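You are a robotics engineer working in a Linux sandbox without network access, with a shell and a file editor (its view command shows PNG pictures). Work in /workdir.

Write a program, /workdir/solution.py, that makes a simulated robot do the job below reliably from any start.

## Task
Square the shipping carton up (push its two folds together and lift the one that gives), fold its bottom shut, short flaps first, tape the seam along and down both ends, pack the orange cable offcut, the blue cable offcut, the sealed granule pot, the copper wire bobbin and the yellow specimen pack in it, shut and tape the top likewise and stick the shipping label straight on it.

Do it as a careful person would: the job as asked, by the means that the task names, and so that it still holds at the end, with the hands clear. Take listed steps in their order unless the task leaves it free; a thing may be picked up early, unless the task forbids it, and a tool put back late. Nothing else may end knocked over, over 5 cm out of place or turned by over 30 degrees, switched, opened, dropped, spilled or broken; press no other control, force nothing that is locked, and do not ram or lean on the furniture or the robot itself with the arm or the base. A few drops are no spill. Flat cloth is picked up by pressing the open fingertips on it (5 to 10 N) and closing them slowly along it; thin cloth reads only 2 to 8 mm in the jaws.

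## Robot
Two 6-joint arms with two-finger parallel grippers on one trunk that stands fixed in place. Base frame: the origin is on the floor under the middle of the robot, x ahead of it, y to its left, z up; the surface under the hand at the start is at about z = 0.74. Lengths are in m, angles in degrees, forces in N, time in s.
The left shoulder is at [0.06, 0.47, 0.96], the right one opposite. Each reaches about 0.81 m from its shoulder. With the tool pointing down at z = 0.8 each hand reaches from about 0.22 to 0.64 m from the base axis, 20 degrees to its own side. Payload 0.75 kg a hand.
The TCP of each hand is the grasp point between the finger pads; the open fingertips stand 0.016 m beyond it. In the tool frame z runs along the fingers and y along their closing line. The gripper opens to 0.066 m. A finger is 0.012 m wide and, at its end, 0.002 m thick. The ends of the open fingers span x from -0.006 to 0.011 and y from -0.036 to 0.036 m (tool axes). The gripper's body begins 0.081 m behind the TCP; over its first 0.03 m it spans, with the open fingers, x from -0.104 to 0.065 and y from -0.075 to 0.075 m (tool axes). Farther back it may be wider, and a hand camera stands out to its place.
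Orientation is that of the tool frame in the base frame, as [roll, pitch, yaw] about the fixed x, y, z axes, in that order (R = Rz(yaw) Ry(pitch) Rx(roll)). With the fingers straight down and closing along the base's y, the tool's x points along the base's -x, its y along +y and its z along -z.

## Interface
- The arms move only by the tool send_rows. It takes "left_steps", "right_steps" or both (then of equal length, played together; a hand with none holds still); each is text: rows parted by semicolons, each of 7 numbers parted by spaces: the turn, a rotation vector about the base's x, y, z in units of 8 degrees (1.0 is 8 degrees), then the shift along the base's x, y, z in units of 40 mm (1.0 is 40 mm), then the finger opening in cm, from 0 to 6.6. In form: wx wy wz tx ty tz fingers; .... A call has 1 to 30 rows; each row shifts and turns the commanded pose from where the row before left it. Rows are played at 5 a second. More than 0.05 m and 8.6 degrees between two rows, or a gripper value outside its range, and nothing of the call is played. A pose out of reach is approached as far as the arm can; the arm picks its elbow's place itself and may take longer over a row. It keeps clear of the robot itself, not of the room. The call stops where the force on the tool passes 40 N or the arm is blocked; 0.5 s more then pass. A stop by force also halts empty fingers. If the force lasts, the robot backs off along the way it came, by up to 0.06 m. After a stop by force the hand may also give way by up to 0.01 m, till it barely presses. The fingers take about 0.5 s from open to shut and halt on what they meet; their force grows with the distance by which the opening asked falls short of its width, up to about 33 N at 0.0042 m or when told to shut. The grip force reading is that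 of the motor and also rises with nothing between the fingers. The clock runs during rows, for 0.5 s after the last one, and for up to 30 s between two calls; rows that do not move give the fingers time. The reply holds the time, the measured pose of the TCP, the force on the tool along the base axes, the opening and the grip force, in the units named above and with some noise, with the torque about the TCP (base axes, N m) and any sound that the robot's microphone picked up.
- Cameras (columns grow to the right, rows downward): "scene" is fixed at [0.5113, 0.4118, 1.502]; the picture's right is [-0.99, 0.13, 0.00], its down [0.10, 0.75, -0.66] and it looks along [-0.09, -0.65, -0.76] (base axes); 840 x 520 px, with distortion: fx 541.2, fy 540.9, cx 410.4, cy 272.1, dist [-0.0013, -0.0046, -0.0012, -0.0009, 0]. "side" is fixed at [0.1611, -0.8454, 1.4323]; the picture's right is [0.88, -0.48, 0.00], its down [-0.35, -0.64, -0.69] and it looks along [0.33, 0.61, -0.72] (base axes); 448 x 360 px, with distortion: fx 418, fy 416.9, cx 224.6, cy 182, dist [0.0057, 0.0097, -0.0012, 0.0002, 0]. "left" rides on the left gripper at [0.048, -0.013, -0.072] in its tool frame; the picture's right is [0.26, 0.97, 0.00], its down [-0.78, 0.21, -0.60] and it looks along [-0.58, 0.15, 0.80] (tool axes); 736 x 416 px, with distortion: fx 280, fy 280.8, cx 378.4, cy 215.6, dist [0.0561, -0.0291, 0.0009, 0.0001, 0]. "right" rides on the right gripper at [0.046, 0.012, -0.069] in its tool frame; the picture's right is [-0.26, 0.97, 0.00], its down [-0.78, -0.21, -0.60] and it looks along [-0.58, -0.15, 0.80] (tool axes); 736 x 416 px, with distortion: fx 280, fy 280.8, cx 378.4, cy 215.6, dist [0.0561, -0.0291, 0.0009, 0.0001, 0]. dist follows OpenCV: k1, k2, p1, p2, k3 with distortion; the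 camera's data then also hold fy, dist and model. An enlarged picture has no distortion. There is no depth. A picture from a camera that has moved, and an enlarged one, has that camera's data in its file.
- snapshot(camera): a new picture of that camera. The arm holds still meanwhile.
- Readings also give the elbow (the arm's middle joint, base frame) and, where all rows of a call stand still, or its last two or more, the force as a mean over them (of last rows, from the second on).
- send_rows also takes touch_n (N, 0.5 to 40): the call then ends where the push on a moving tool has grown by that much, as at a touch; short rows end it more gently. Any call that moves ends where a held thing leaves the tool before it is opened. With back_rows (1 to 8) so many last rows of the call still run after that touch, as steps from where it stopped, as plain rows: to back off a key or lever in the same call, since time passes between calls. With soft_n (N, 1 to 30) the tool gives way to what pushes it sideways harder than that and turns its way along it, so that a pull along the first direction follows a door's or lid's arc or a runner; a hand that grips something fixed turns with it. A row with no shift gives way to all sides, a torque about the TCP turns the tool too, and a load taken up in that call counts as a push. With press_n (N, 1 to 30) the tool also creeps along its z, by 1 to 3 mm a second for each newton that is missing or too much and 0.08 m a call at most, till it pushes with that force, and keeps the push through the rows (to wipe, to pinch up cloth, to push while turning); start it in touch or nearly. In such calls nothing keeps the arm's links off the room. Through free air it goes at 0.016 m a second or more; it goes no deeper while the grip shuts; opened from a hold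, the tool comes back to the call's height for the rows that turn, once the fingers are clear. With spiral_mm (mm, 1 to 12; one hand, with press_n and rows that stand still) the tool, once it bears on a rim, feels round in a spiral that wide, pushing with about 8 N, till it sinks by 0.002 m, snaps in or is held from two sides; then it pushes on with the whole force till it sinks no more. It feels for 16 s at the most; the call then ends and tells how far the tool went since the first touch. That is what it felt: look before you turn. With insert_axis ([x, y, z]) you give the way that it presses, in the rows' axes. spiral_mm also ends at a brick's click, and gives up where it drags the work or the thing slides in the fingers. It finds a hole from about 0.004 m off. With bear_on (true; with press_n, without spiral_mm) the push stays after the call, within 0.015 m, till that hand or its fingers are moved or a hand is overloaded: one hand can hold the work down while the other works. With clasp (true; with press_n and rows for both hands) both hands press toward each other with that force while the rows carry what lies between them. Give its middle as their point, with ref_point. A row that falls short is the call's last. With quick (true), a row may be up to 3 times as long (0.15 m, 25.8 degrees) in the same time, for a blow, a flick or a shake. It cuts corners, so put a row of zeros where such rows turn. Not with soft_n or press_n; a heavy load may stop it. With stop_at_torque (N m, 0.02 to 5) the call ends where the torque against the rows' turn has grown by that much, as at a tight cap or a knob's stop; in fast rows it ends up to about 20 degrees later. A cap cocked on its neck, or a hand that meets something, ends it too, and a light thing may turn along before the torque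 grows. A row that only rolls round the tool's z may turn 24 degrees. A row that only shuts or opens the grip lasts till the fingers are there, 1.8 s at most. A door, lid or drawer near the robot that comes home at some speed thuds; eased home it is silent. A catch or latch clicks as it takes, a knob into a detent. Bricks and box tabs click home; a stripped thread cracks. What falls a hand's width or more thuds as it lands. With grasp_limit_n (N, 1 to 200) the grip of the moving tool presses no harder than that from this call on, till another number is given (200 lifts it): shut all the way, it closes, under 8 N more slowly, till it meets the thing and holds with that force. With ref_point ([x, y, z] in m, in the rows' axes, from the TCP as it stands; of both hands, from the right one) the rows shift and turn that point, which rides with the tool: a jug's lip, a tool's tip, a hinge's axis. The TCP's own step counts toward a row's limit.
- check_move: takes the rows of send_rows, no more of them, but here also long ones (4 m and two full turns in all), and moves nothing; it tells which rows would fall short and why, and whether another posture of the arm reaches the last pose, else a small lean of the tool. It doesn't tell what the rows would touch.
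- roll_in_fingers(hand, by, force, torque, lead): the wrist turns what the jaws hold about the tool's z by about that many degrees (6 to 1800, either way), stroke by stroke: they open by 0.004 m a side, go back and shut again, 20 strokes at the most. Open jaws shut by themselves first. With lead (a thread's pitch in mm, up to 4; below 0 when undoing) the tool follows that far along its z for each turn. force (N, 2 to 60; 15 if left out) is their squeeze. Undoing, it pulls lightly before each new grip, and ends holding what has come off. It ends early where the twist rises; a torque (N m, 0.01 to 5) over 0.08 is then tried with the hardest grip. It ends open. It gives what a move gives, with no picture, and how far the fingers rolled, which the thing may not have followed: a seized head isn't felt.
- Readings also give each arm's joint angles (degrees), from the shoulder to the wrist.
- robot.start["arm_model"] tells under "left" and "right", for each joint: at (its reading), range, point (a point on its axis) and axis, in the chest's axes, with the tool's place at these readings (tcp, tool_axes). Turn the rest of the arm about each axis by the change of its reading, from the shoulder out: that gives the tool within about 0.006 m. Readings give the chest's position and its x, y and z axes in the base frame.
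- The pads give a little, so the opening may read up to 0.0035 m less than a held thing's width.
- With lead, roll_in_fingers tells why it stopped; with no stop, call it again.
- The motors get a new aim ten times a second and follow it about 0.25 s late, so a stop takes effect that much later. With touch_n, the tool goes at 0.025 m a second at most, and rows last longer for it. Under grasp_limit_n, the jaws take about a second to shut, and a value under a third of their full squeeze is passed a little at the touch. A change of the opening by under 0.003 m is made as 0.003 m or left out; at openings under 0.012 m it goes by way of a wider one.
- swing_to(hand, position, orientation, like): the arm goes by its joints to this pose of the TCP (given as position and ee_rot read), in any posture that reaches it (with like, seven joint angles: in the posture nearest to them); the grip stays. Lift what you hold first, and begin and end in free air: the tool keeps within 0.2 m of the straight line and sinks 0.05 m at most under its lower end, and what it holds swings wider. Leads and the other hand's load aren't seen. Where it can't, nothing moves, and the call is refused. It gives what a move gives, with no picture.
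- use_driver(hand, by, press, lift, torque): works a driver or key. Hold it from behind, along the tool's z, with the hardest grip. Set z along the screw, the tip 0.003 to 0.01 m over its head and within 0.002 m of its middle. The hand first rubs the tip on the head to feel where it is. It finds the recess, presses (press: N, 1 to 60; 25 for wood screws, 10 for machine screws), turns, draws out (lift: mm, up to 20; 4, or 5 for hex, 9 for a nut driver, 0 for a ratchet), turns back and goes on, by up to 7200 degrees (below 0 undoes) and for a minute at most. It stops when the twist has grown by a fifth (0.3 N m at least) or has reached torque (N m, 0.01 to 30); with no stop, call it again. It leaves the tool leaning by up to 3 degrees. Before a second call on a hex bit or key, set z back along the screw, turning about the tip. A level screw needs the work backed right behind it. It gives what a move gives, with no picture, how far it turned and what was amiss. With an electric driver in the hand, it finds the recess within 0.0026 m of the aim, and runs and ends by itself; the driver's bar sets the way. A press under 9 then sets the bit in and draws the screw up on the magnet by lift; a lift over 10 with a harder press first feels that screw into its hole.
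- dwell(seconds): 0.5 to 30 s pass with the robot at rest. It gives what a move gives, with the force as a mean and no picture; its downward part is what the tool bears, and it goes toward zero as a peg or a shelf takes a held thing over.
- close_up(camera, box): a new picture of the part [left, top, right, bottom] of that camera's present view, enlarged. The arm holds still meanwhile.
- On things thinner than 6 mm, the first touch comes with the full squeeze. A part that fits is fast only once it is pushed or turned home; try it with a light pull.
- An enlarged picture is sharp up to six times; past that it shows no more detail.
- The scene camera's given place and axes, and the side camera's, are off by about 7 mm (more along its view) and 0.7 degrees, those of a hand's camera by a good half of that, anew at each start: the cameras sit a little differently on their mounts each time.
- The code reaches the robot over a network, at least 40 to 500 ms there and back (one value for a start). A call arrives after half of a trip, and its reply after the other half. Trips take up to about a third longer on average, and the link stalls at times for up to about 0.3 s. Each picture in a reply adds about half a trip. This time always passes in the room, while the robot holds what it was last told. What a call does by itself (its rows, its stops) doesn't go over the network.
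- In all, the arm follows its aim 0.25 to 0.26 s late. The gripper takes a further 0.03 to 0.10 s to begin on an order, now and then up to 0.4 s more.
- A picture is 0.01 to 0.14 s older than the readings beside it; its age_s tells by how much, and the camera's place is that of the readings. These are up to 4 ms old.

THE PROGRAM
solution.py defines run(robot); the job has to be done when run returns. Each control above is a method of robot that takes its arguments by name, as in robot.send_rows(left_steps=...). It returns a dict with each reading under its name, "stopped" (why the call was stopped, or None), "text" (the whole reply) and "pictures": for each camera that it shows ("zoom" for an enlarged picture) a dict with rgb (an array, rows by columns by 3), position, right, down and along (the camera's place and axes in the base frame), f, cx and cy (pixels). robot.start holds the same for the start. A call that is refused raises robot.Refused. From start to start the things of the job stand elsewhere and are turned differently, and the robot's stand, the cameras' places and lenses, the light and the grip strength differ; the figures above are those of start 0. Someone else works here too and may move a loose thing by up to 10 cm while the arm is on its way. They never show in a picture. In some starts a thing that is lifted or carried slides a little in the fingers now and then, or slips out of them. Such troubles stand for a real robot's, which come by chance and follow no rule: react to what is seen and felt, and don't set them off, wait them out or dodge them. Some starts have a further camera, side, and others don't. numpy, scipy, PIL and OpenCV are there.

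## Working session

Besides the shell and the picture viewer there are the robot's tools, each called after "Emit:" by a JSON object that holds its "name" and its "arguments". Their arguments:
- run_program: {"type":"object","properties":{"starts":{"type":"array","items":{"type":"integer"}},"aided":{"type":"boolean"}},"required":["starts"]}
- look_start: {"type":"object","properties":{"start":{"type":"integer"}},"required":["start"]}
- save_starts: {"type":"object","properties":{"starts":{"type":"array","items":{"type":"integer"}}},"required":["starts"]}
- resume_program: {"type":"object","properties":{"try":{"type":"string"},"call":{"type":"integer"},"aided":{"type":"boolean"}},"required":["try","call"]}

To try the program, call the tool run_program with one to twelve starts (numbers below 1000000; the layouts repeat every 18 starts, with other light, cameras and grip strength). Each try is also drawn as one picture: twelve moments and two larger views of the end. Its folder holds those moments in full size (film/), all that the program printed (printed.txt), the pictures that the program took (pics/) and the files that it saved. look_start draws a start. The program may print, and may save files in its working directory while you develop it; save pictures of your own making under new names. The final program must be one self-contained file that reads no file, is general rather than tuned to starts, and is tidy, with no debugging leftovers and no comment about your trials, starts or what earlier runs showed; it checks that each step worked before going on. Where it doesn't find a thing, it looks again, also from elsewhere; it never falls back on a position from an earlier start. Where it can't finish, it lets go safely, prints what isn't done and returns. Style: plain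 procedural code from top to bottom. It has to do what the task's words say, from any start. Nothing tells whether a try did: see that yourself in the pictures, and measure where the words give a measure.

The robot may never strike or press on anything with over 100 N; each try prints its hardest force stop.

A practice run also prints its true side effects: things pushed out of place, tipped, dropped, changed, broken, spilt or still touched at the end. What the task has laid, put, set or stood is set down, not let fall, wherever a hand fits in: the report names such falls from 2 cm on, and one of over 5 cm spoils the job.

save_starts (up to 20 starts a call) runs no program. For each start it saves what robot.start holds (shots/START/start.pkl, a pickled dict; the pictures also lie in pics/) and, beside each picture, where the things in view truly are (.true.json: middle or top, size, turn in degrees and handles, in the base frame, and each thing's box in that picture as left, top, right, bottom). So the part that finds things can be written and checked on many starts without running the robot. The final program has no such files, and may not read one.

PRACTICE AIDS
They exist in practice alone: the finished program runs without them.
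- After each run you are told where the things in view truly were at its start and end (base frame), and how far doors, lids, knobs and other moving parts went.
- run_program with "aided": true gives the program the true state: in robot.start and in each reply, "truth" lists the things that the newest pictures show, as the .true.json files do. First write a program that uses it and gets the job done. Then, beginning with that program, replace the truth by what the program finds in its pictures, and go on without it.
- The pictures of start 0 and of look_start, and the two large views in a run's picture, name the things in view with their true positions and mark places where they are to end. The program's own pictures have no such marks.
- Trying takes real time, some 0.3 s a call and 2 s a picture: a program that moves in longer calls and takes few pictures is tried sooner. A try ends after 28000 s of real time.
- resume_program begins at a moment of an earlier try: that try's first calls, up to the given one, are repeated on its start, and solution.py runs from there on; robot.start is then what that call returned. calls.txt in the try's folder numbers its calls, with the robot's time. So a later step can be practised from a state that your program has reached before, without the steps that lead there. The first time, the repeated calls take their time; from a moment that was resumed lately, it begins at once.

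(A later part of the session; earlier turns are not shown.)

```bash
cd /workdir && cat src/d_room.py src/e_survey.py src/f_items.py
```

```text
# ---------------------------------------------------------------- room to move

# the boxes that hold the gripper's rail, its cameras and the wrist, in the tool frame
BODY = A([[(-0.028, -0.075, -0.125), (0.028, 0.075, -0.07)], [(-0.104, -0.035, -0.14), (0.065, 0.035, -0.078)],
          [(-0.05, -0.05, -0.26), (0.05, 0.05, -0.12)]])
BODY_CORNERS = np.concatenate([block(*box.T) for box in BODY])
PLATFORM = block((0.14, PLATFORM_FRONT), (-0.6, 0.6), (0.8, PLATFORM_TOP))
REST = {"left": (A([0.27, 0.3, 1.08]), tool(0), OPEN), "right": (A([0.27, -0.55, 1.08]), tool(0), OPEN)}


def obstacles(*without):
    """Points on all known things but the named ones."""
    return np.concatenate([cloud for name, cloud in S["clouds"].items() if name not in without])


def apart(points, cloud):
    return cKDTree(cloud).query(points)[0].min()


def room(p, R, gap, cloud):
    """How far the hand at this pose is from a cloud of points, and its body from the table."""
    q = (cloud[np.abs(cloud - p + 0.1 * R[:, 2]).max(1) < 0.22] - p) @ R
    back = np.clip((TIP - q[:, 2]) / 0.075, 0, 1)
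    fingers = np.max([np.abs(q[:, 0] - 0.002) - 0.009 - 0.006 * back, np.abs(q[:, 1]) - gap / 2 - 0.003 - 0.033 * back, np.abs(q[:, 2] + 0.03) - 0.046], 0)
    body = np.maximum(BODY[:, :1] - q, q - BODY[:, 1:]).max(2)
    return min(fingers.min(initial=0.1), body.min(initial=0.1), p[2] + (BODY_CORNERS @ R[2]).min() - TABLE)


def margin(poses, cloud):
    """The least leeway and room of some (hand, waypoint) pairs."""
    return min(min(leeway(h, p, R), room(p, R, gap, cloud) + 0.005) for h, (p, R, gap) in poses)


def raised(hand, p, R, z):
    """The point above p at height z, drawn toward the shoulder until the arm reaches it."""
    p = at_height(p, max(z, p[2]))
    for _ in range(12):
        p = p + at_height(SHOULDER[hand] - p, 0) * 0.03 * (joints_for(hand, p, R)[1] > STRETCH - 0.012)
    return p, R


def route(hand, p, R, gap=None):
    """Waypoints to a pose that keep the hand and its load clear of all known things, with no more of a detour than need be."""
    ends, cloud, load = [S["aim"][hand], (A(p), R)], obstacles(), S["load"].get(hand)
    tree = load is not None and cKDTree(cloud)

    def clear(q, Q):
        return min(room(q, Q, S["gap"][hand] if gap is None else gap, cloud), tree.query(q + load @ Q.T)[0].min() if tree else 1)

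    def spare(q, Q, _):
        """Near its ends a way may pass as closely as they lie."""
        return clear(q, Q) - min(0.025, *(close + 0.2 * np.linalg.norm(np.r_[q - e, turn_between(Q, E) / 500]) for (e, E), close in zip(ends, at_ends)))

    at_ends, best = [clear(*end) - 0.003 for end in ends], (-9, None)
    for rise, back in [(None, 0), *product((0, 0.04, 0.08, 0.13, 0.19, 0.26), (0, 0.07))]:
        backed = [(e - back * E[:, 2] * reaches(hand, e - back * E[:, 2], E), E) for e, E in ends]
        stops = ends if rise is None else [ends[0], backed[0], *(raised(hand, *end, max(e[2] for e, _ in ends) + rise) for end in backed), backed[1], ends[1]]
        way = [point for a, b in zip(stops, stops[1:]) if a[1] is not b[1] or b is ends[1] or np.any(a[0] != b[0]) for point in arc(hand, a, *b, gap)]
        worst = min(min(spare(*point), leeway(hand, *point[:2]) + 0.009) for point in way)
        if worst >= 0:
            return way
        best = max(best, (worst - len(way) / 20000, way), key=lambda tried: tried[0])
    return best[1]


def travel(left=None, right=None, **options):
    """Take one hand or both through free air to a waypoint. Gives None, or why they did not get there."""
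    goals = {h: point for h, point in zip(HANDS, (left, right)) if point}
    for _ in range(2):
        for h in goals:
            bend_elbow(h)
        why = go(**{h: route(h, *point) for h, point in goals.items()}, **options)
        if not why or "out of reach" not in why:
            break
    if not why:
        for h in goals:
            rebase(h)
    return why


def vantage(hand, points, az=None, slope=55):
    """A free waypoint from which the hand's camera has these points in sight, looking about toward az and down by slope."""
    points = points[::len(points) // 60 + 1]
    target, eye, cloud, ways = (points.min(0) + points.max(0)) / 2, S["eye"][hand], obstacles(), []
    az = azimuth(target - SHOULDER[hand]) if az is None else az
    for turn, steeper, aside in product(range(-45, 46, 15), (-20, -10, 0, 10, 20), (2, 10, 18)):
        R, sight = tool(az + turn, 54 - slope - steeper + aside), heading(az + turn) * cos(slope + steeper) - Z * sin(slope + steeper)
        for distance in (0.22, 0.28, 0.34, 0.4, 0.46, 0.52, 0.58):
            view = dict(eye, given=(target - distance * sight, R @ eye["given"][1]))
            pixels = project(view, points)[None]
            worth = 2 * in_frame(view, pixels).mean() + in_sight(view, pixels).mean() - abs(turn) / 300 - abs(steeper) / 200 - 0.6 * distance
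            ways.append((worth, view["given"][0] - R @ eye["given"][0], R))
    for _, p, R in sorted(ways, key=lambda way: -way[0]):
        if p[0] > 0.2 and p[2] > 0.86 and reaches(hand, p, R) and room(p, R, OPEN, cloud) > 0.03:
            return p, R, OPEN
    return REST[hand]


def around(place, size):
    """Points on the table around a place."""
    return plan_grid(place[0] + A([-size, size]), place[1] + A([-size, size]), TABLE + 0.02, size / 3).reshape(-1, 3)


def look_from(hand, p, R, gap=OPEN):
    travel(**{hand: (A(p), R, gap)})
    return look(hand)


# ---------------------------------------------------------------- the survey

LOOKOUTS = {
    "right": [((0.25, -0.33, 1.12), (0, 0, 0)), ((0.4, -0.25, 1), (-60, 40, 180)), ((0.3, -0.15, 1), (75, 40, 90)),
              ((0.4, -0.2, 1), (150, 30, -90)), ((0.3, -0.45, 1), (60, 50, 180)), ((0.36, -0.6, 1.1), (0, 0, 0))],
    "left": [((0.4, 0.24, 1.08), (0, 0, 0)), ((0.4, 0.05, 1), (-120, 20, -90)), ((0.4, 0.2, 1), (-135, 50, 0)),
             ((0.35, 0.1, 1), (-30, 50, 180)), ((0.25, 0.05, 1.1), (15, 20, 180)), ((0.25, 0.15, 1.1), (0, 0, 0))]}
FLAT = block((-0.2055, 0.2055), (-0.1365, 0.1365), (0, 0.013))


def note(name, place):
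    """Keep a thing's place, and the points that it fills."""
    if name == GUN:
        parts = [part + Z * (GUN_HEIGHT - TABLE) for part in (HANDLE, ROLL, NOSE)]
    elif name == "leaflet":
        parts = [block((k, k + 0.001), (-0.21, 0.21), (k * 1.43, k * 1.43 + 0.001)) for k in np.arange(0, 0.19, 0.01)]
    else:
        parts = [item_corners(name)] if name in ITEMS else [FLAT] if name == "flat" else [FEEDER, block((-0.057, -0.026), (-0.04, 0.04), (0.07, 0.075))]
    S["at"][name] = A(place)
    S["clouds"][name] = np.concatenate([filled(frame(*place)(part)) for part in parts])


def seek(name, views, near=None):
    """Find a thing in these views, within 0.14 m of a place if one is given, and note where it is."""
    if name in ITEMS:
        ranges = [(v - 0.2, v + 0.2) for v in near[:2]] if near is not None else ((S["edge"] - 0.05, 0.8), (-0.45, S["side"] + 0.05))
        place = find_item(views, name, *ranges)
    else:
        place = {GUN: find_gun, "label": find_label}[name](views)
    if place is not None:
        note(name, place)
    return place is not None


def search(name):
    """Look for a thing from one place after another until it is found."""
    spots = [("right", (0.4, -0.6)), ("right", (0.5, -0.45)), ("right", (0.45, -0.75))] if name == GUN else [
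        ("left", (0.42, 0.12)), ("left", (0.42, 0.35)), ("left", (0.55, 0.1)), ("right", (0.42, -0.1)), ("right", (0.42, -0.4))]
    for slope, (hand, spot) in product((65, 50), spots):
        travel(**{h: REST[h] for h in HANDS if h != hand})
        if seek(name, [look_from(hand, *vantage(hand, around(spot, 0.15), slope=slope))]):
            return
    raise Failed("the %s was not found" % name)


def survey():
    """Calibrate both arms on the flat carton, and find all things."""
    S["clouds"]["platform"] = filled(PLATFORM, 0.02)
    for lift in (0, 0.02, 0.04):
        views = []
        travel(**REST)
        for hand, lookouts in LOOKOUTS.items():
            views += [look_from(hand, p + Z * lift, tool(*angles)) for p, angles in lookouts]
            travel(**{hand: REST[hand]})
        rough = find_flat(views)
        if rough is not None:
            flat, errors, agree = calibrate(views, rough)
            if all(sum(good > max(30, 0.75 * seen) for good, seen in half) >= 3 for half in np.split(agree, 2)):
                break
    else:
        raise Failed("the flat carton was not found")
    S["error"] = errors
    by_hand = {h: [view for view in views if view["camera"] == h] for h in HANDS}
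    for h in HANDS:
        rebase(h)
        view = by_hand[h][0]
        (p, R), (place, axes) = view["read"], view["given"]
        S["eye"][h] = dict(camera=h, K=view["K"], size=view["size"], open=True, read=None, given=((place - p) @ R, R.T @ axes))
        S["fingers"][h] = finger_mask(by_hand[h])
    note("flat", flat)
    S["edge"], S["side"], leaflet = find_table(views)
    if leaflet is not None:
        note("leaflet", leaflet)
    for name in [name for name in (GUN, "label", *ITEMS) if not seek(name, by_hand["right"][::5] if name == GUN else by_hand["left"])]:
        search(name)


# ---------------------------------------------------------------- moving the items

TIPS_ABOVE_FOOT = {ORANGE: 0.003, BLUE: 0.003, POT: 0.018, BOBBIN: 0.012, PACK: 0.009}
ANY_TILT = range(-40, 41, 10)


def item_gap(name):
    return min(OPEN, ITEMS[name][2] + 0.016)


def hold_on(name, place, R):
    """The TCP pose that holds an item at its place with this orientation."""
    tips = TIPS_ABOVE_FOOT[name] + item_gap(name) / 2 * abs(R[2, 1]) + 0.008 * abs(R[2, 0])
    middle = at_height(place, TABLE + max(tips + 0.008, ITEMS[name][3] / 2))
    return tip_at(middle + R[:, 2] * (TABLE + tips - middle[2]) / R[2, 2], R)[:2]


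def usable(hand, name, p, R, cloud):
    return reaches(hand, p, R) and reaches(hand, p - 0.07 * R[:, 2], R) and room(p, R, item_gap(name), cloud) > 0.005


def holds(hand, name, place, cloud, tilts=ANY_TILT):
    """The orientations in which a hand can take an item at a place, the most upright first."""
    _, length, width, _ = ITEMS[name]
    out = azimuth(at_height(place, 0) - SHOULDER[hand])
    azimuths = out + np.arange(0, 360, 20) if length == width else (place[2], place[2] + 180)
    leans = (0, -10, 10, -20, 20) if "cable" in name else (0, -8, 8) if name == PACK else (0,)
    ways = sorted(product(azimuths, tilts, leans), key=lambda w: abs(w[1]) + 1.5 * abs(w[2]) + abs(wrap(w[0] - out)) / 20)
    for az, tilt, lean in ways:
        R = rot(heading(az), lean) @ tool(az, tilt)
        if usable(hand, name, *hold_on(name, place, R), cloud):
            yield R


def plan_move(hand, name, spots):
    """An orientation to take an item in, and the first of the spots (x, y, azimuth) where it can be set down from that hold."""
    place, cloud = S["at"][name], obstacles(name)
    for R in islice(holds(hand, name, place, cloud), 30):
        for spot in spots():
            if usable(hand, name, *hold_on(name, spot, rot(Z, spot[2] - place[2]) @ R), cloud):
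                return R, spot
    return None, None


def has(hand, name):
    return abs(opening(hand) - ITEMS[name][2] + 0.002) < 0.008


def let_go(hand, gap=OPEN, away=None):
    """Open the fingers and draw them back, or some other way."""
    S["load"].pop(hand, None)
    grip(hand, gap)
    move(hand, shifted(hand, -0.05 * S["aim"][hand][1][:, 2] + 0.02 * Z if away is None else away), step=0.02)


def take(hand, name, R):
    """Look at an item once more, grip it and lift it a little; true if it is in the fingers."""
    was = S["at"][name]
    eye = raised(hand, at_height(was, TABLE + 0.02) - 0.13 * R[:, 2] + 0.04 * R[:, 0], R, 0.89)
    if not seek(name, [look_from(hand, *eye)], was):
        search(name)
    now = S["at"][name]
    now[2] = was[2] if name in (POT, BOBBIN) else was[2] + wrap(now[2] - was[2], 180)
    p, R = hold_on(name, now, rot(Z, now[2] - was[2]) @ R)
    above = p - 0.045 * R[:, 2]
    if np.linalg.norm((now - was) * [1, 1, 0.001]) > 0.012 or travel(**{hand: (above, R, item_gap(name))}):
        return False
    settle(**{hand: (above, R)})
    touch(hand, p - above, 12)
    if pose(hand)[0][2] < p[2] + 0.008:
        grip(hand, 0)
        p, R = pose(hand)
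        if has(hand, name) and not move(hand, shifted(hand, Z * 0.03), step=0.012) and has(hand, name):
            S["load"][hand] = (S["clouds"].pop(name) - p) @ R
            S["held"] = (at_height(now, TABLE + ITEMS[name][3] / 2) - p) @ R
            return True
    let_go(hand, item_gap(name))
    return False


def holding_at(name, spot, R, floor):
    """The TCP position at which the held item stands on a spot."""
    return at_height(spot, floor + ITEMS[name][3] / 2) - R @ S["held"]


def set_down(hand, name, spot, R):
    """Carry the item that the hand holds to a spot on the table and set it down there; true if it got there."""
    p = holding_at(name, spot, R, TABLE)
    if not travel(**{hand: (p + Z * 0.03, R)}) and has(hand, name):
        settle(**{hand: (p + Z * 0.03, R)})
        touch(hand, -Z * 0.033, 12)
    there = has(hand, name) and np.linalg.norm(pose(hand)[0] - p) < 0.018
    if has(hand, name) and not there:
        touch(hand, -Z * 0.25, 12)
    let_go(hand, item_gap(name))
    note(name, spot)
    return there


def move_item(hand, name, spots):
    """Move an item to one of the spots. False if this hand finds no way to."""
    for _ in range(7):
        R, spot = plan_move(hand, name, spots)
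        if R is None:
            return False
        turn = spot[2] - S["at"][name][2]
        if take(hand, name, R):
            if set_down(hand, name, spot, rot(Z, turn) @ R):
                return True
            search(name)
    raise Failed("the %s could not be moved" % name)


def free_spots(name, wanted, y_range, also=lambda spot: True):
    """A function that lists the free places on the table for an item, nearest to the wanted one first."""
    def spots():
        tree, az = cKDTree(obstacles(name)[:, :2]), S["at"][name][2]
        grid = plan_grid((S["edge"] + 0.03, 0.6), y_range, 0, 0.02).reshape(-1, 3)[:, :2]
        found, foot = 0, filled(item_corners(name) * [1, 1, 0], 0.02)
        for x, y in grid[np.argsort(np.linalg.norm(grid - wanted, axis=1))]:
            for turn in (0, 30, -30, 60, -60, 90, -90, 120, -120, 150, -150, 180):
                points = frame(x, y, az + turn)(foot)[:, :2]
                inside = (points.min(0) > (S["edge"] + 0.025, y_range[0])).all() and points[:, 1].max() < y_range[1]
                if inside and tree.query(points)[0].min() > 0.032 and also((x, y, az + turn)):
                    yield A([x, y, az + turn])
                    found += 1
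            if found > 60:
                return
    return spots


def press_on(hand, name, gap, points):
    """The most upright orientation in which a hand's fingertips can press on a thing at all these points, or None."""
    cloud = obstacles(name)
    for tilt, turn in product(range(0, 56, 5), (0, -15, -30, 15)):
        R = tool(azimuth(points[0] - SHOULDER[hand]) + turn, tilt)
        if margin([(hand, tip_at(p, R, gap)) for p in points], cloud) > 0.01:
            return R
    return None


def give(hand, p):
    """How far a hand's command has to lie below a surface at p for each newton of push."""
    return 0.005 * np.linalg.norm((p - SHOULDER[hand])[:2]) ** 2


def draw_near(hand, name):
    """Draw an item that a hand cannot grip toward its shoulder, under the fingertips."""
    top = at_height(S["at"][name], TABLE + ITEMS[name][3] + 0.004)
    ways = [0.07 * heading(azimuth(SHOULDER[hand] - top) + turn) for turn in (0, 20, -20, 40, -40, 70, -70)]
    way = max(ways, key=lambda d: min(0.02, *(apart(S["clouds"][name] + k * d, obstacles(name)) for k in (0.5, 1))))
    R = press_on(hand, name, 0.015, [top, top + way])
    if R is None or travel(**{hand: tip_at(top + Z * 0.025, R, 0.015)}):
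        raise Failed("the %s is out of reach" % name)
    settle(**{hand: tip_at(top + Z * 0.025, R)})
    move(hand, *(tip_at(p - Z * 4 * give(hand, p), R) for p in (top, top + way)), step=0.006)
    move(hand, shifted(hand, Z * 0.06), step=0.02)
    note(name, S["at"][name] + way)


def hand_over(name, giver, taker, tilts=ANY_TILT):
    """Put an item where both hands reach it."""
    for _ in range(3):
        cloud = obstacles(name)
        spots = free_spots(name, (0.3, 0), (-0.1, 0.2), lambda spot: any(R is not None for R in holds(taker, name, spot, cloud, tilts)))
        if move_item(giver, name, spots):
            return travel(**{giver: REST[giver]})
        draw_near(giver, name)
    raise Failed("the %s is out of reach" % name)


def on_table():
    return [name for name in ITEMS if name not in S["packed"]]


def check_items():
    """See whether the items still lie where they did."""
    views = [look_from("left", (0.27, y, 1.12), tool(0)) for y in (0.1, 0.24)]
    for name in [name for name in on_table() if not seek(name, views, S["at"][name])]:
        if not seek(name, [look_from("left", *vantage("left", around(S["at"][name], 0.1), slope=65))], S["at"][name]):
            search(name)


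def clear_table(y_from):
    """Put the items that lie to the right of y_from, where the carton will be handled, farther left."""
    for _ in range(4):
        check_items()
        in_the_way = sorted((name for name in on_table() if (S["clouds"][name][:, :2] < (0.58, y_from)).all(1).any()), key=lambda name: -S["at"][name][1])
        if not in_the_way:
            return
        for name in in_the_way:
            if not move_item("left", name, free_spots(name, (0.38, 0.3), (y_from + 0.02, S["side"] - 0.03))):
                travel(left=REST["left"])
                hand_over(name, "right", "left")
    raise Failed("there is no room for the carton")
```

```bash
cd /workdir && cat src/g_carton.py src/h_square.py src/i_flaps.py
```

```text
# ---------------------------------------------------------------- the carton

HALF_LENGTH, HALF_WIDTH, HALF_HEIGHT, FLAP = 0.1235, 0.0885, 0.0505, 0.085
MIDDLE = {"lying": TABLE + HALF_WIDTH, "bottom up": TABLE + 0.136, "upright": TABLE + 0.0555}
# S["box"] holds x, y, the azimuth of its length, how far its walls are out of square, and how far its upper flaps are folded in:
# the short ones ahead and behind, the long ones on the left and on the right


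def carton_parts(box, stance):
    """The corners of the carton's body and of its flaps."""
    x, y, az, skew = box[:4]
    along, across = X * HALF_LENGTH, heading(90 + skew) * HALF_WIDTH
    parts = [A([a * along + b * across + c * Z * HALF_HEIGHT for a, b, c in product((1, -1), repeat=3)])]
    for up, angles in ((Z, box[4:]), (-Z, [0] * 4 * (stance != "upright"))):
        for (out, side), angle in zip(((along, across), (-along, across), (across, along), (-across, along)), angles):
            tip = FLAP * (up * cos(angle) - unit(out) * sin(angle))
            parts.append(A([out + up * (HALF_HEIGHT + 0.002 * sin(angle)) + k * tip + j * (side - 0.003 * unit(side)) for k in (0, 1) for j in (1, -1)]))
    return [frame(x, y, az, MIDDLE[stance])(part @ rot(X, 90 * (stance == "lying")).T) for part in parts]


def note_carton(box, stance=None):
    S["box"], S["stance"] = A(box, float), stance or S["stance"]
    body, *flaps = carton_parts(S["box"], S["stance"])
    faces = [body[[0, 1, 2, 3]], body[[4, 5, 6, 7]], body[[0, 1, 4, 5]], body[[2, 3, 6, 7]], *flaps]
    S["clouds"]["carton"] = np.concatenate([np.linspace(np.linspace(a, b, 16), np.linspace(c, d, 16), 16).reshape(-1, 3) for a, b, c, d in faces])
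    S["clouds"].pop("flat", None)


def carton_axes():
    """The carton's middle on the floor, its azimuth, and the directions along it and across it."""
    x, y, az = S["box"][:3]
    return A([x, y, 0]), az, heading(az), heading(az + 90)


def best_fit(views, shape, guess, spread):
    """Fit a shape near a guess and, unless its outline agrees well, from other places up to 0.1 m off. None if none agrees."""
    best = (0.55, None)
    for dx, dy in sorted(product((0, 0.07, -0.07), repeat=2), key=np.linalg.norm):
        x, _, agree = fit(views, shape, guess + np.r_[dx, dy, np.zeros(len(guess) - 2)], spread, (36, 24, 16, 10, 6, 4, 3))
        best = max(best, (agree[:, 0].sum() / max(60, agree[:, 1].sum()), x), key=lambda tried: tried[0])
        if best[0] > 0.75:
            break
    S["agreement"] = best[0]
    return best[1]


def see_carton(hands=HANDS, loose=15):
    """Look at the carton and note its pose and how its flaps stand; they may be as many degrees from their noted angles as loose says."""
    for turn, slope in ((0, 50), (25, 60), (-25, 40)):
        travel(**{h: vantage(h, S["clouds"]["carton"], {"left": -75, "right": 80}[h] + turn, slope) for h in hands})
        box = best_fit([look(h) for h in hands], lambda x: [("card", carton_parts(x, S["stance"]))], S["box"], [0.03, 0.03, 10, 6] + [loose] * 4)
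        if box is not None:
            return note_carton(box)
    raise Failed("the carton was not found")


def see_flat():
    for turn, slope in ((0, 62), (25, 50), (-25, 70)):
        views = [look_from("right", *vantage("right", S["clouds"]["flat"], 20 + turn, slope))]
        flat = best_fit(views, flat_shape, S["at"]["flat"], (0.03, 0.03, 10))
        if flat is not None:
            return note("flat", flat)
    raise Failed("the flat carton was not found")


# ---------------------------------------------------------------- holding it between both hands

STEEP_TILT, LOW_TILT, SPLAY = 40, 80, 30
OFF_MIDDLE = 0.023  # how far from the middle of its walls' height the carton is clasped to be turned over
SQUEEZE, CLASP_GAP = 0.006, 0.042  # how far into its wall each hand is sent at first, and how far its fingers are apart
LIGHT, FIRM = 0.01, 0.02  # how far the two hands together are to stay behind their aims, to slide the carton and to lift it


def clasp_on(point, az, tilt, spin, clear=-SQUEEZE):
    """Waypoints that put the open fingertips of both hands at the carton's end walls, on either side of a point."""
    poses = {}
    for hand, inward, R in (("left", heading(az), tool(az, tilt, -spin)), ("right", -heading(az), tool(az + 180, max(tilt, LOW_TILT), spin))):
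        poses[hand] = tip_at(point - inward * (HALF_LENGTH + clear), R, CLASP_GAP)
    return poses


def together(poses, **options):
    """Play a list of waypoints for both hands."""
    return go(**{h: [both[h] for both in poses] for h in HANDS}, **options)


def carry(keys, firmness):
    """Clasp the carton at the first of some poses, each given as for clasp_on, carry it through the others and let go."""
    if travel(**clasp_on(*keys[0], 0.022)):
        raise Failed("the hands could not get to the carton's ends")
    settle(**clasp_on(*keys[0], 0.022))
    squeeze = SQUEEZE
    together([clasp_on(*keys[0])], step=0.005, hold=1)
    legs = [np.linspace(a, b, int(np.abs((b - a) / [0.012, 0.012, 0.012, 3, 4, 6]).max()) + 2)[1:] for a, b in zip(*[[np.r_[key] for key in keys[k:]] for k in (0, 1)])]
    path = np.concatenate([[np.r_[keys[0]]] * 2, *legs])
    for way in np.split(path, [1, 2, 3, *range(5, len(path) - 1, 6)]):
        lag = sum(sign * (S["aim"][h][0] - pose(h)[0]) @ heading(way[0][3]) for h, sign in zip(HANDS, (1, -1)))
        squeeze = np.clip(squeeze + (firmness - lag) / 2.5, 0.003, firmness); dbg(way,lag,squeeze)
        for h in HANDS:
            straighten(h)
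        if together([clasp_on(k[:3], *k[3:], -squeeze) for k in way]):
            drop = min(fingertips(h)[2] for h in HANDS) - keys[-1][0][2]
            go(**{h: [shifted(h, -Z * drop)] for h in HANDS}, step=0.008)
            break
    apart_by = unit(at_height(fingertips("left") - fingertips("right"), 0)) * (squeeze + 0.025)
    go(left=[shifted("left", apart_by)], right=[shifted("right", -apart_by)], step=0.006)
    for h in HANDS:
        rebase(h)


# ---------------------------------------------------------------- squaring the carton up

FOLD, SHORT_WALL = 0.2055, 0.17  # from the flat carton's middle to its folds; from a fold to the next crease
GYRATION = 0.125  # of the flat carton, on the table
LYING_CLASP, FLIP_HEIGHT = TABLE + 0.13, TABLE + 0.23


def knife(p, az, tilt, gap, finger=1):
    """The waypoint with one finger above the other and the lower one's tip at p, or with finger -1 the upper one's."""
    R = max((tool(az, tilt, roll) for roll in (90, -90)), key=lambda R: -R[0, 0])
    return tip_at(p + R[:, 1] * np.sign(R[2, 1]) * finger * (gap / 2 + 0.001), R, gap)


def at_folds(flat, clear, z):
    """Waypoints that put the shut left hand at the left fold, and the slightly open right hand at the right one."""
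    middle, reach = at_height(flat, z), heading(flat[2]) * (FOLD + clear)
    return {"left": knife(middle - reach, flat[2], 40, 0), "right": knife(middle + reach, flat[2] + 180, 35, 0.013)}


def tube_of(flat, skew=0):
    """The carton that a flat one opens into."""
    return np.r_[flat[:2] - heading(flat[2])[:2] * (0.085 + HALF_WIDTH * sin(skew)), flat[2], skew, 0, 0, 0, 0]


def squaring_place():
    """The place for the flat carton that leaves most room for opening it and turning it over."""
    cloud = obstacles("flat", *ITEMS)
    tree = cKDTree(cloud)

    def worth(flat):
        point = at_height(tube_of(flat), LYING_CLASP)
        poses = [*at_folds(flat, 0.015, TABLE + 0.02).items(), *clasp_on(point, flat[2], 90, 90, 0.025).items(),
                 *clasp_on(at_height(point, FLIP_HEIGHT), flat[2], 90, 180).items()]
        swept = np.concatenate([frame(*flat)(flat_rim), frame(*flat)(leaning)])
        least = min(tree.query(swept)[0].min(), flat[0] - S["edge"] - 0.035, margin(poses, cloud), 0.025)
        return least - 0.03 * np.linalg.norm((flat - [0.35, -0.3, -90]) * [1, 1, 0.004])

    flat_rim = filled(FLAT, 0.03)
    leaning = A([(-FOLD - k * lean, t, k) for t in np.linspace(-0.137, 0.137, 10) for k in np.arange(0, 0.13, 0.02) for lean in (0, 0.5, 1)])
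    return max(map(A, product(np.arange(0.32, 0.43, 0.015), np.arange(-0.36, -0.14, 0.02), (-96, -90, -84))), key=worth)


def drag_plan(flat, goal):
    """Where on the flat carton to press, in which orientation, and to which pose to draw it next.

    Drawn at a point beside the line of its middle it turns; a turn may so need a longer way than the goal asks for."""
    cloud = obstacles("flat", "platform")
    for share, turn, extra, ahead in product((1, 0.7, 0.4), (1, 0.5, 0), (0, 0.03, -0.03, 0.06, -0.06, 0.1), (0.03, 0, 0.07, -0.03)):
        step = (goal - flat) * [share, share, turn] + Y * extra
        way = np.linalg.norm(step[:2]) + 1e-6
        spot = A([ahead, -GYRATION ** 2 * np.radians(step[2]) / way, 0.011]) @ rot(Z, azimuth(step) - flat[2] - step[2] / 2).T
        if (np.abs(spot[:2]) < (0.15, 0.09)).all() and apart(frame(*flat + step)(filled(FLAT, 0.02)), cloud) > 0.01:
            R = press_on("right", "flat", OPEN, [frame(*at)(spot) for at in (flat, flat + step)])
            if R is not None:
                return spot, R, flat + step
    raise Failed("there is no room to draw the flat carton")


def drag_flat(goal):
    """Slide the flat carton to its place under the fingertips."""
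    for tries in range(8):
        see_flat()
        flat = S["at"]["flat"]
        if np.linalg.norm((flat - goal) * [1, 1, 0.0025]) < 0.012 + 0.002 * tries:
            return
        spot, R, target = drag_plan(flat, goal)
        way = [tip_at(frame(*at)(spot) - Z * 7 * give("right", frame(*at)(spot)), rot(Z, at[2] - (flat[2] + target[2]) / 2) @ R, OPEN) for at in (flat, target)]
        travel(right=(at_height(way[0][0], TABLE + 0.055), *way[0][1:]))
        move("right", *way, step=0.008, turn=2); print('  spot',f3(spot),'to',f3(target[:2]),'%d'%target[2])
        move("right", shifted("right", at_height(S["aim"]["right"][0] - pose("right")[0], 0)), step=0.004)
        move("right", shifted("right", Z * 0.06), step=0.02)
        note("flat", target)
    raise Failed("the flat carton could not be drawn to where both hands reach it")


def open_flat():
    """Push the folds together and lift the right one, over and past the upright, since the creases spring back."""
    flat = S["at"]["flat"]
    e = heading(flat[2])
    travel(**at_folds(flat, 0.015, TABLE + 0.025))
    settle(**at_folds(flat, 0.015, TABLE + 0.025))
    together([at_folds(flat, 0.015, TABLE - 0.002)], step=0.006)
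    go(left=[shifted("left", e * 0.017 - Z * 0.002)], right=[shifted("right", -e * 0.019)], step=0.004)
    show('push')
    start, hinge = pose("right")[0], at_height(flat, TABLE + 0.007) + e * (FOLD - SHORT_WALL - 0.004)

    def swing(w):
        return e * cos(w) + Z * sin(w)

    def on_top(first, last, depth):
        """The upper fingertip presses on the top wall, so that the carton cannot slide away; the lower finger lies behind the fold."""
        return [knife(hinge + SHORT_WALL * swing(w) - 0.024 * e - depth * Z, flat[2] + 180, np.interp(w, (84, 130), (35, 12)), 0.032, -1)
                for w in np.linspace(first, last, int(abs(last - first) / 2) + 1)]

    move("right", *[(start + SHORT_WALL * (swing(w) - swing(2)) - 0.006 * swing(w),) for w in range(4, 75, 2)]); show(74,'right')
    p, R = S["aim"]["right"]
    move("right", *[(p + R[:, 1] * np.sign(R[2, 1]) * (gap - 0.013) / 2, R, gap) for gap in (0.019, 0.025, 0.032)], hold=2); show('fork','right')
    depth = 0.004 + 15 * give("right", hinge)
    move("right", *on_top(84, 84, depth), step=0.004, hold=2); show(80,'right')
    move("left", shifted("left", -e * 0.06 + Z * 0.03), shifted("left", -e * 0.14 + Z * 0.1), step=0.025); show('gone','right')
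    move("right", *on_top(84, 133, depth)); show(136,'right')
    wait(25)
    move("right", *on_top(133, 90, 0.006)); show(90,'right')
    move("right", shifted("right", Z * 0.04 + e * 0.03), step=0.006)
    note_carton(tube_of(flat), "lying")
    try:
        see_carton(loose=2)
    except Failed:
        del S["clouds"]["carton"]
        note("flat", flat)
        return False
    return True


# ---------------------------------------------------------------- turning it over and moving it

def work_place():
    return A([np.clip(S["edge"] + 0.115, 0.35, 0.385), -0.17, -47])


def standing_place(y, keys):
    """A place near y for the carton to stand squarely before the robot, with room for the hands at the clasps that keys gives for it."""
    cloud = obstacles("carton", *ITEMS)

    def worth(place):
        body = filled(carton_parts(np.r_[place, np.zeros(5)], "upright")[0], 0.03)
        hands = margin([pair for key in keys(place) for pair in clasp_on(*key, 0.015).items()], cloud)
        return min(hands, apart(body, cloud), place[0] - S["edge"] - 0.06, 0.025) - 0.05 * np.linalg.norm(place[:2] - [work_place()[0], y])

    return max((A([x, y + dy, -90]) for x in np.arange(0.3, 0.4, 0.015) for dy in np.arange(-0.08, 0.11, 0.02)), key=worth)


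def stand_bottom_up():
    """Clasp the lying carton and turn its bottom flaps up."""
    centre, az, e, n = carton_axes()
    rise = LYING_CLASP - MIDDLE["lying"]

    def standing(place):
        return [(at_height(place, z) + X * rise, -90, 90, 180) for z in (FLIP_HEIGHT, MIDDLE["bottom up"] + OFF_MIDDLE - 0.002)]

    place, point = standing_place(-0.17, standing), at_height(centre, LYING_CLASP) - e * rise * sin(S["box"][3]) - n * OFF_MIDDLE
    carry([(point, az, 90, 90), *((at_height(point, FLIP_HEIGHT), az, 90, spin) for spin in (90, 180)), *standing(place)], FIRM)
    note_carton(np.r_[place, S["box"][3], 0, 0, 0, 0], "bottom up")
    see_carton(loose=3)


def flap_grips(box, splay, gap, lift=0):
    """Waypoints that put both hands' fingers astride the upper short flaps, with these bent outward by splay."""
    grips = {}
    for hand, side in (("left", -1), ("right", 1)):
        out = side * heading(box[2] + box[3])
        hinge = at_height(box, carton_top() - 0.006 + lift) + side * heading(box[2]) * (HALF_LENGTH - 0.002)
        R = max((tool(azimuth(-out), SPLAY, roll) for roll in (90, -90)), key=lambda R: -R[0, 0])
        grips[hand] = tip_at(hinge + 0.06 * (Z * cos(splay[hand]) + out * sin(splay[hand])), R, gap)
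    return grips


def carry_to(place):
    """Lift the standing carton by its short flaps and set it down at another place, with its walls square."""
    for _ in range(4):
        box, goal, splayed = S["box"][:4], np.r_[place, 0], {h: SPLAY for h in HANDS}
        now = {"left": -S["box"][5], "right": -S["box"][4]}
        travel(**flap_grips(box, now, OPEN, 0.05))
        settle(**flap_grips(box, now, OPEN, 0.05))
        together([flap_grips(box, now, OPEN), flap_grips(box, splayed, 0.04), flap_grips(box, splayed, 0)], step=0.008, hold=4)
        print('  gaps',*['%.1f'%(opening(h)*1e3) for h in HANDS])
        way = [flap_grips(box + (goal - box) * k, splayed, 0, 0.02) for k in np.linspace(0, 1, 9)]
        together([*way, flap_grips(goal, splayed, 0, -0.001)], step=0.008, turn=3, hold=1)
        together([flap_grips(goal, splayed, 0.06)] * 3 + [flap_grips(goal, splayed, 0.06, 0.06)], step=0.015)
        note_carton(np.r_[goal, -SPLAY / 2, -SPLAY / 2, S["box"][6:]])
        see_carton(loose=10)
        if np.linalg.norm((S["box"][:4] - goal) * [1, 1, 0.003, 0.004]) < 0.022:
            return
    raise Failed("the carton could not be put in place")


def slide_to(place, within=0.022):
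    """Clasp the standing carton by its end walls and slide it to another place."""
    for _ in range(4):
        if np.linalg.norm((S["box"][:3] - place) * [1, 1, 0.003]) < within:
            return
        carry([(at_height(at, MIDDLE[S["stance"]]), at[2], STEEP_TILT, 0) for at in (S["box"], place)], LIGHT)
        note_carton(np.r_[place, S["box"][3:]])
        see_carton(loose=3)


def stand_upright():
    """Slide the carton round until it stands squarely before the robot, clasp it and turn its taped bottom down."""
    def turning(place):
        high, start, end = [at_height(place, z) for z in (FLIP_HEIGHT - 0.01, MIDDLE["bottom up"] - OFF_MIDDLE, MIDDLE["upright"] + OFF_MIDDLE - 0.002)]
        return [(start, place[2], LOW_TILT, 180), (high, place[2], 90, 180), (high, place[2], 90, 0), (end, place[2], LOW_TILT, 0)]

    place = standing_place(-0.22, turning)
    clear_table(place[1] + 0.31); print('  place',place)
    slide_to(place)
    carry(turning(S["box"][:3]), FIRM)
    note_carton(np.r_[S["box"][:3], -S["box"][3], 0, 0, 0, 0], "upright")
    see_carton(loose=5)


# ---------------------------------------------------------------- the flaps

def carton_top():
    return MIDDLE[S["stance"]] + HALF_HEIGHT + 0.003


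def bend_pair(out, hinge, facing, angles, seconds):
    """Bend two opposite flaps at once, hold them so that the creases take it, and ease them back. False if they jam on the way.

    The right hand takes the flap that lies toward out. Hinge is the hinges' distance from the middle and their depth below the top;
    facing gives a hand's orientation at a fold angle; angles are those to begin at, to bend to and to come back to."""
    middle, ways = at_height(S["box"], carton_top() - hinge[1]), {"left": -out, "right": out}
    first, last, back = angles

    def on_flaps(t):
        return {h: tip_at(middle + way * hinge[0] + rot(np.cross(way, Z), t) @ (0.064 * Z + 0.004 * way), facing(h, t), 0) for h, way in ways.items()}

    def bend(a, b):
        return together([on_flaps(t) for t in np.linspace(a, b, int(abs(b - a) / 6) + 2)])

    if travel(**{h: (p + Z * 0.05, R, gap) for h, (p, R, gap) in on_flaps(first).items()}):
        return False
    together([on_flaps(first)], step=0.015)
    for a, b in zip(*[np.linspace(first, last, 9)[k:] for k in (0, 1)]):
        jammed = bend(a, b) or sum((pose(h)[0] - S["aim"][h][0]) @ way for h, way in ways.items()) > 0.042; show(int(b)) if b>last-1 or jammed else None
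        if jammed:
            break
    else:
        show('bent')
        wait(seconds)
    bend(b, first if jammed else back)
    go(**{h: [shifted(h, way * 0.02), shifted(h, way * 0.03 + Z * 0.08)] for h, way in ways.items()})
    return not jammed


def fold_short_flaps():
    """They spring back by two fifths, so they are bent far into the carton; the long flaps would jam on them else."""
    _, az, e, _ = carton_axes()

    def facing(hand, t):
        return tool(az, np.interp(t, (90, 140), (36, 23))) if hand == "left" else tool(az + 180, 18)

    bend_pair(e, (0.12, 0.006), facing, (min(S["box"][4:6]) - 22, 147, 70), 30)
    note_carton(np.r_[S["box"][:4], 88, 88, S["box"][6:]])
    see_carton()
    return min(S["box"][4:6]) > 70


def fold_long_flaps():
    _, az, _, n = carton_axes()

    def facing(hand, _):
        return tool(az - 38, 48) if hand == "left" else tool(az + 127, 40)

    folded = bend_pair(-n, (0.0865, 0.002), facing, (min(S["box"][6:]) - 28, 98, 35), 5)
    note_carton(np.r_[S["box"][:6], [53 if folded else 8] * 2])
    see_carton()
    return min(S["box"][6:]) > 40


def shut_flaps():
    for _ in range(4):
        slide_to(work_place(), 0.04)
        if fold_short_flaps() and fold_long_flaps():
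            return
    raise Failed("the flaps could not be folded shut")
```

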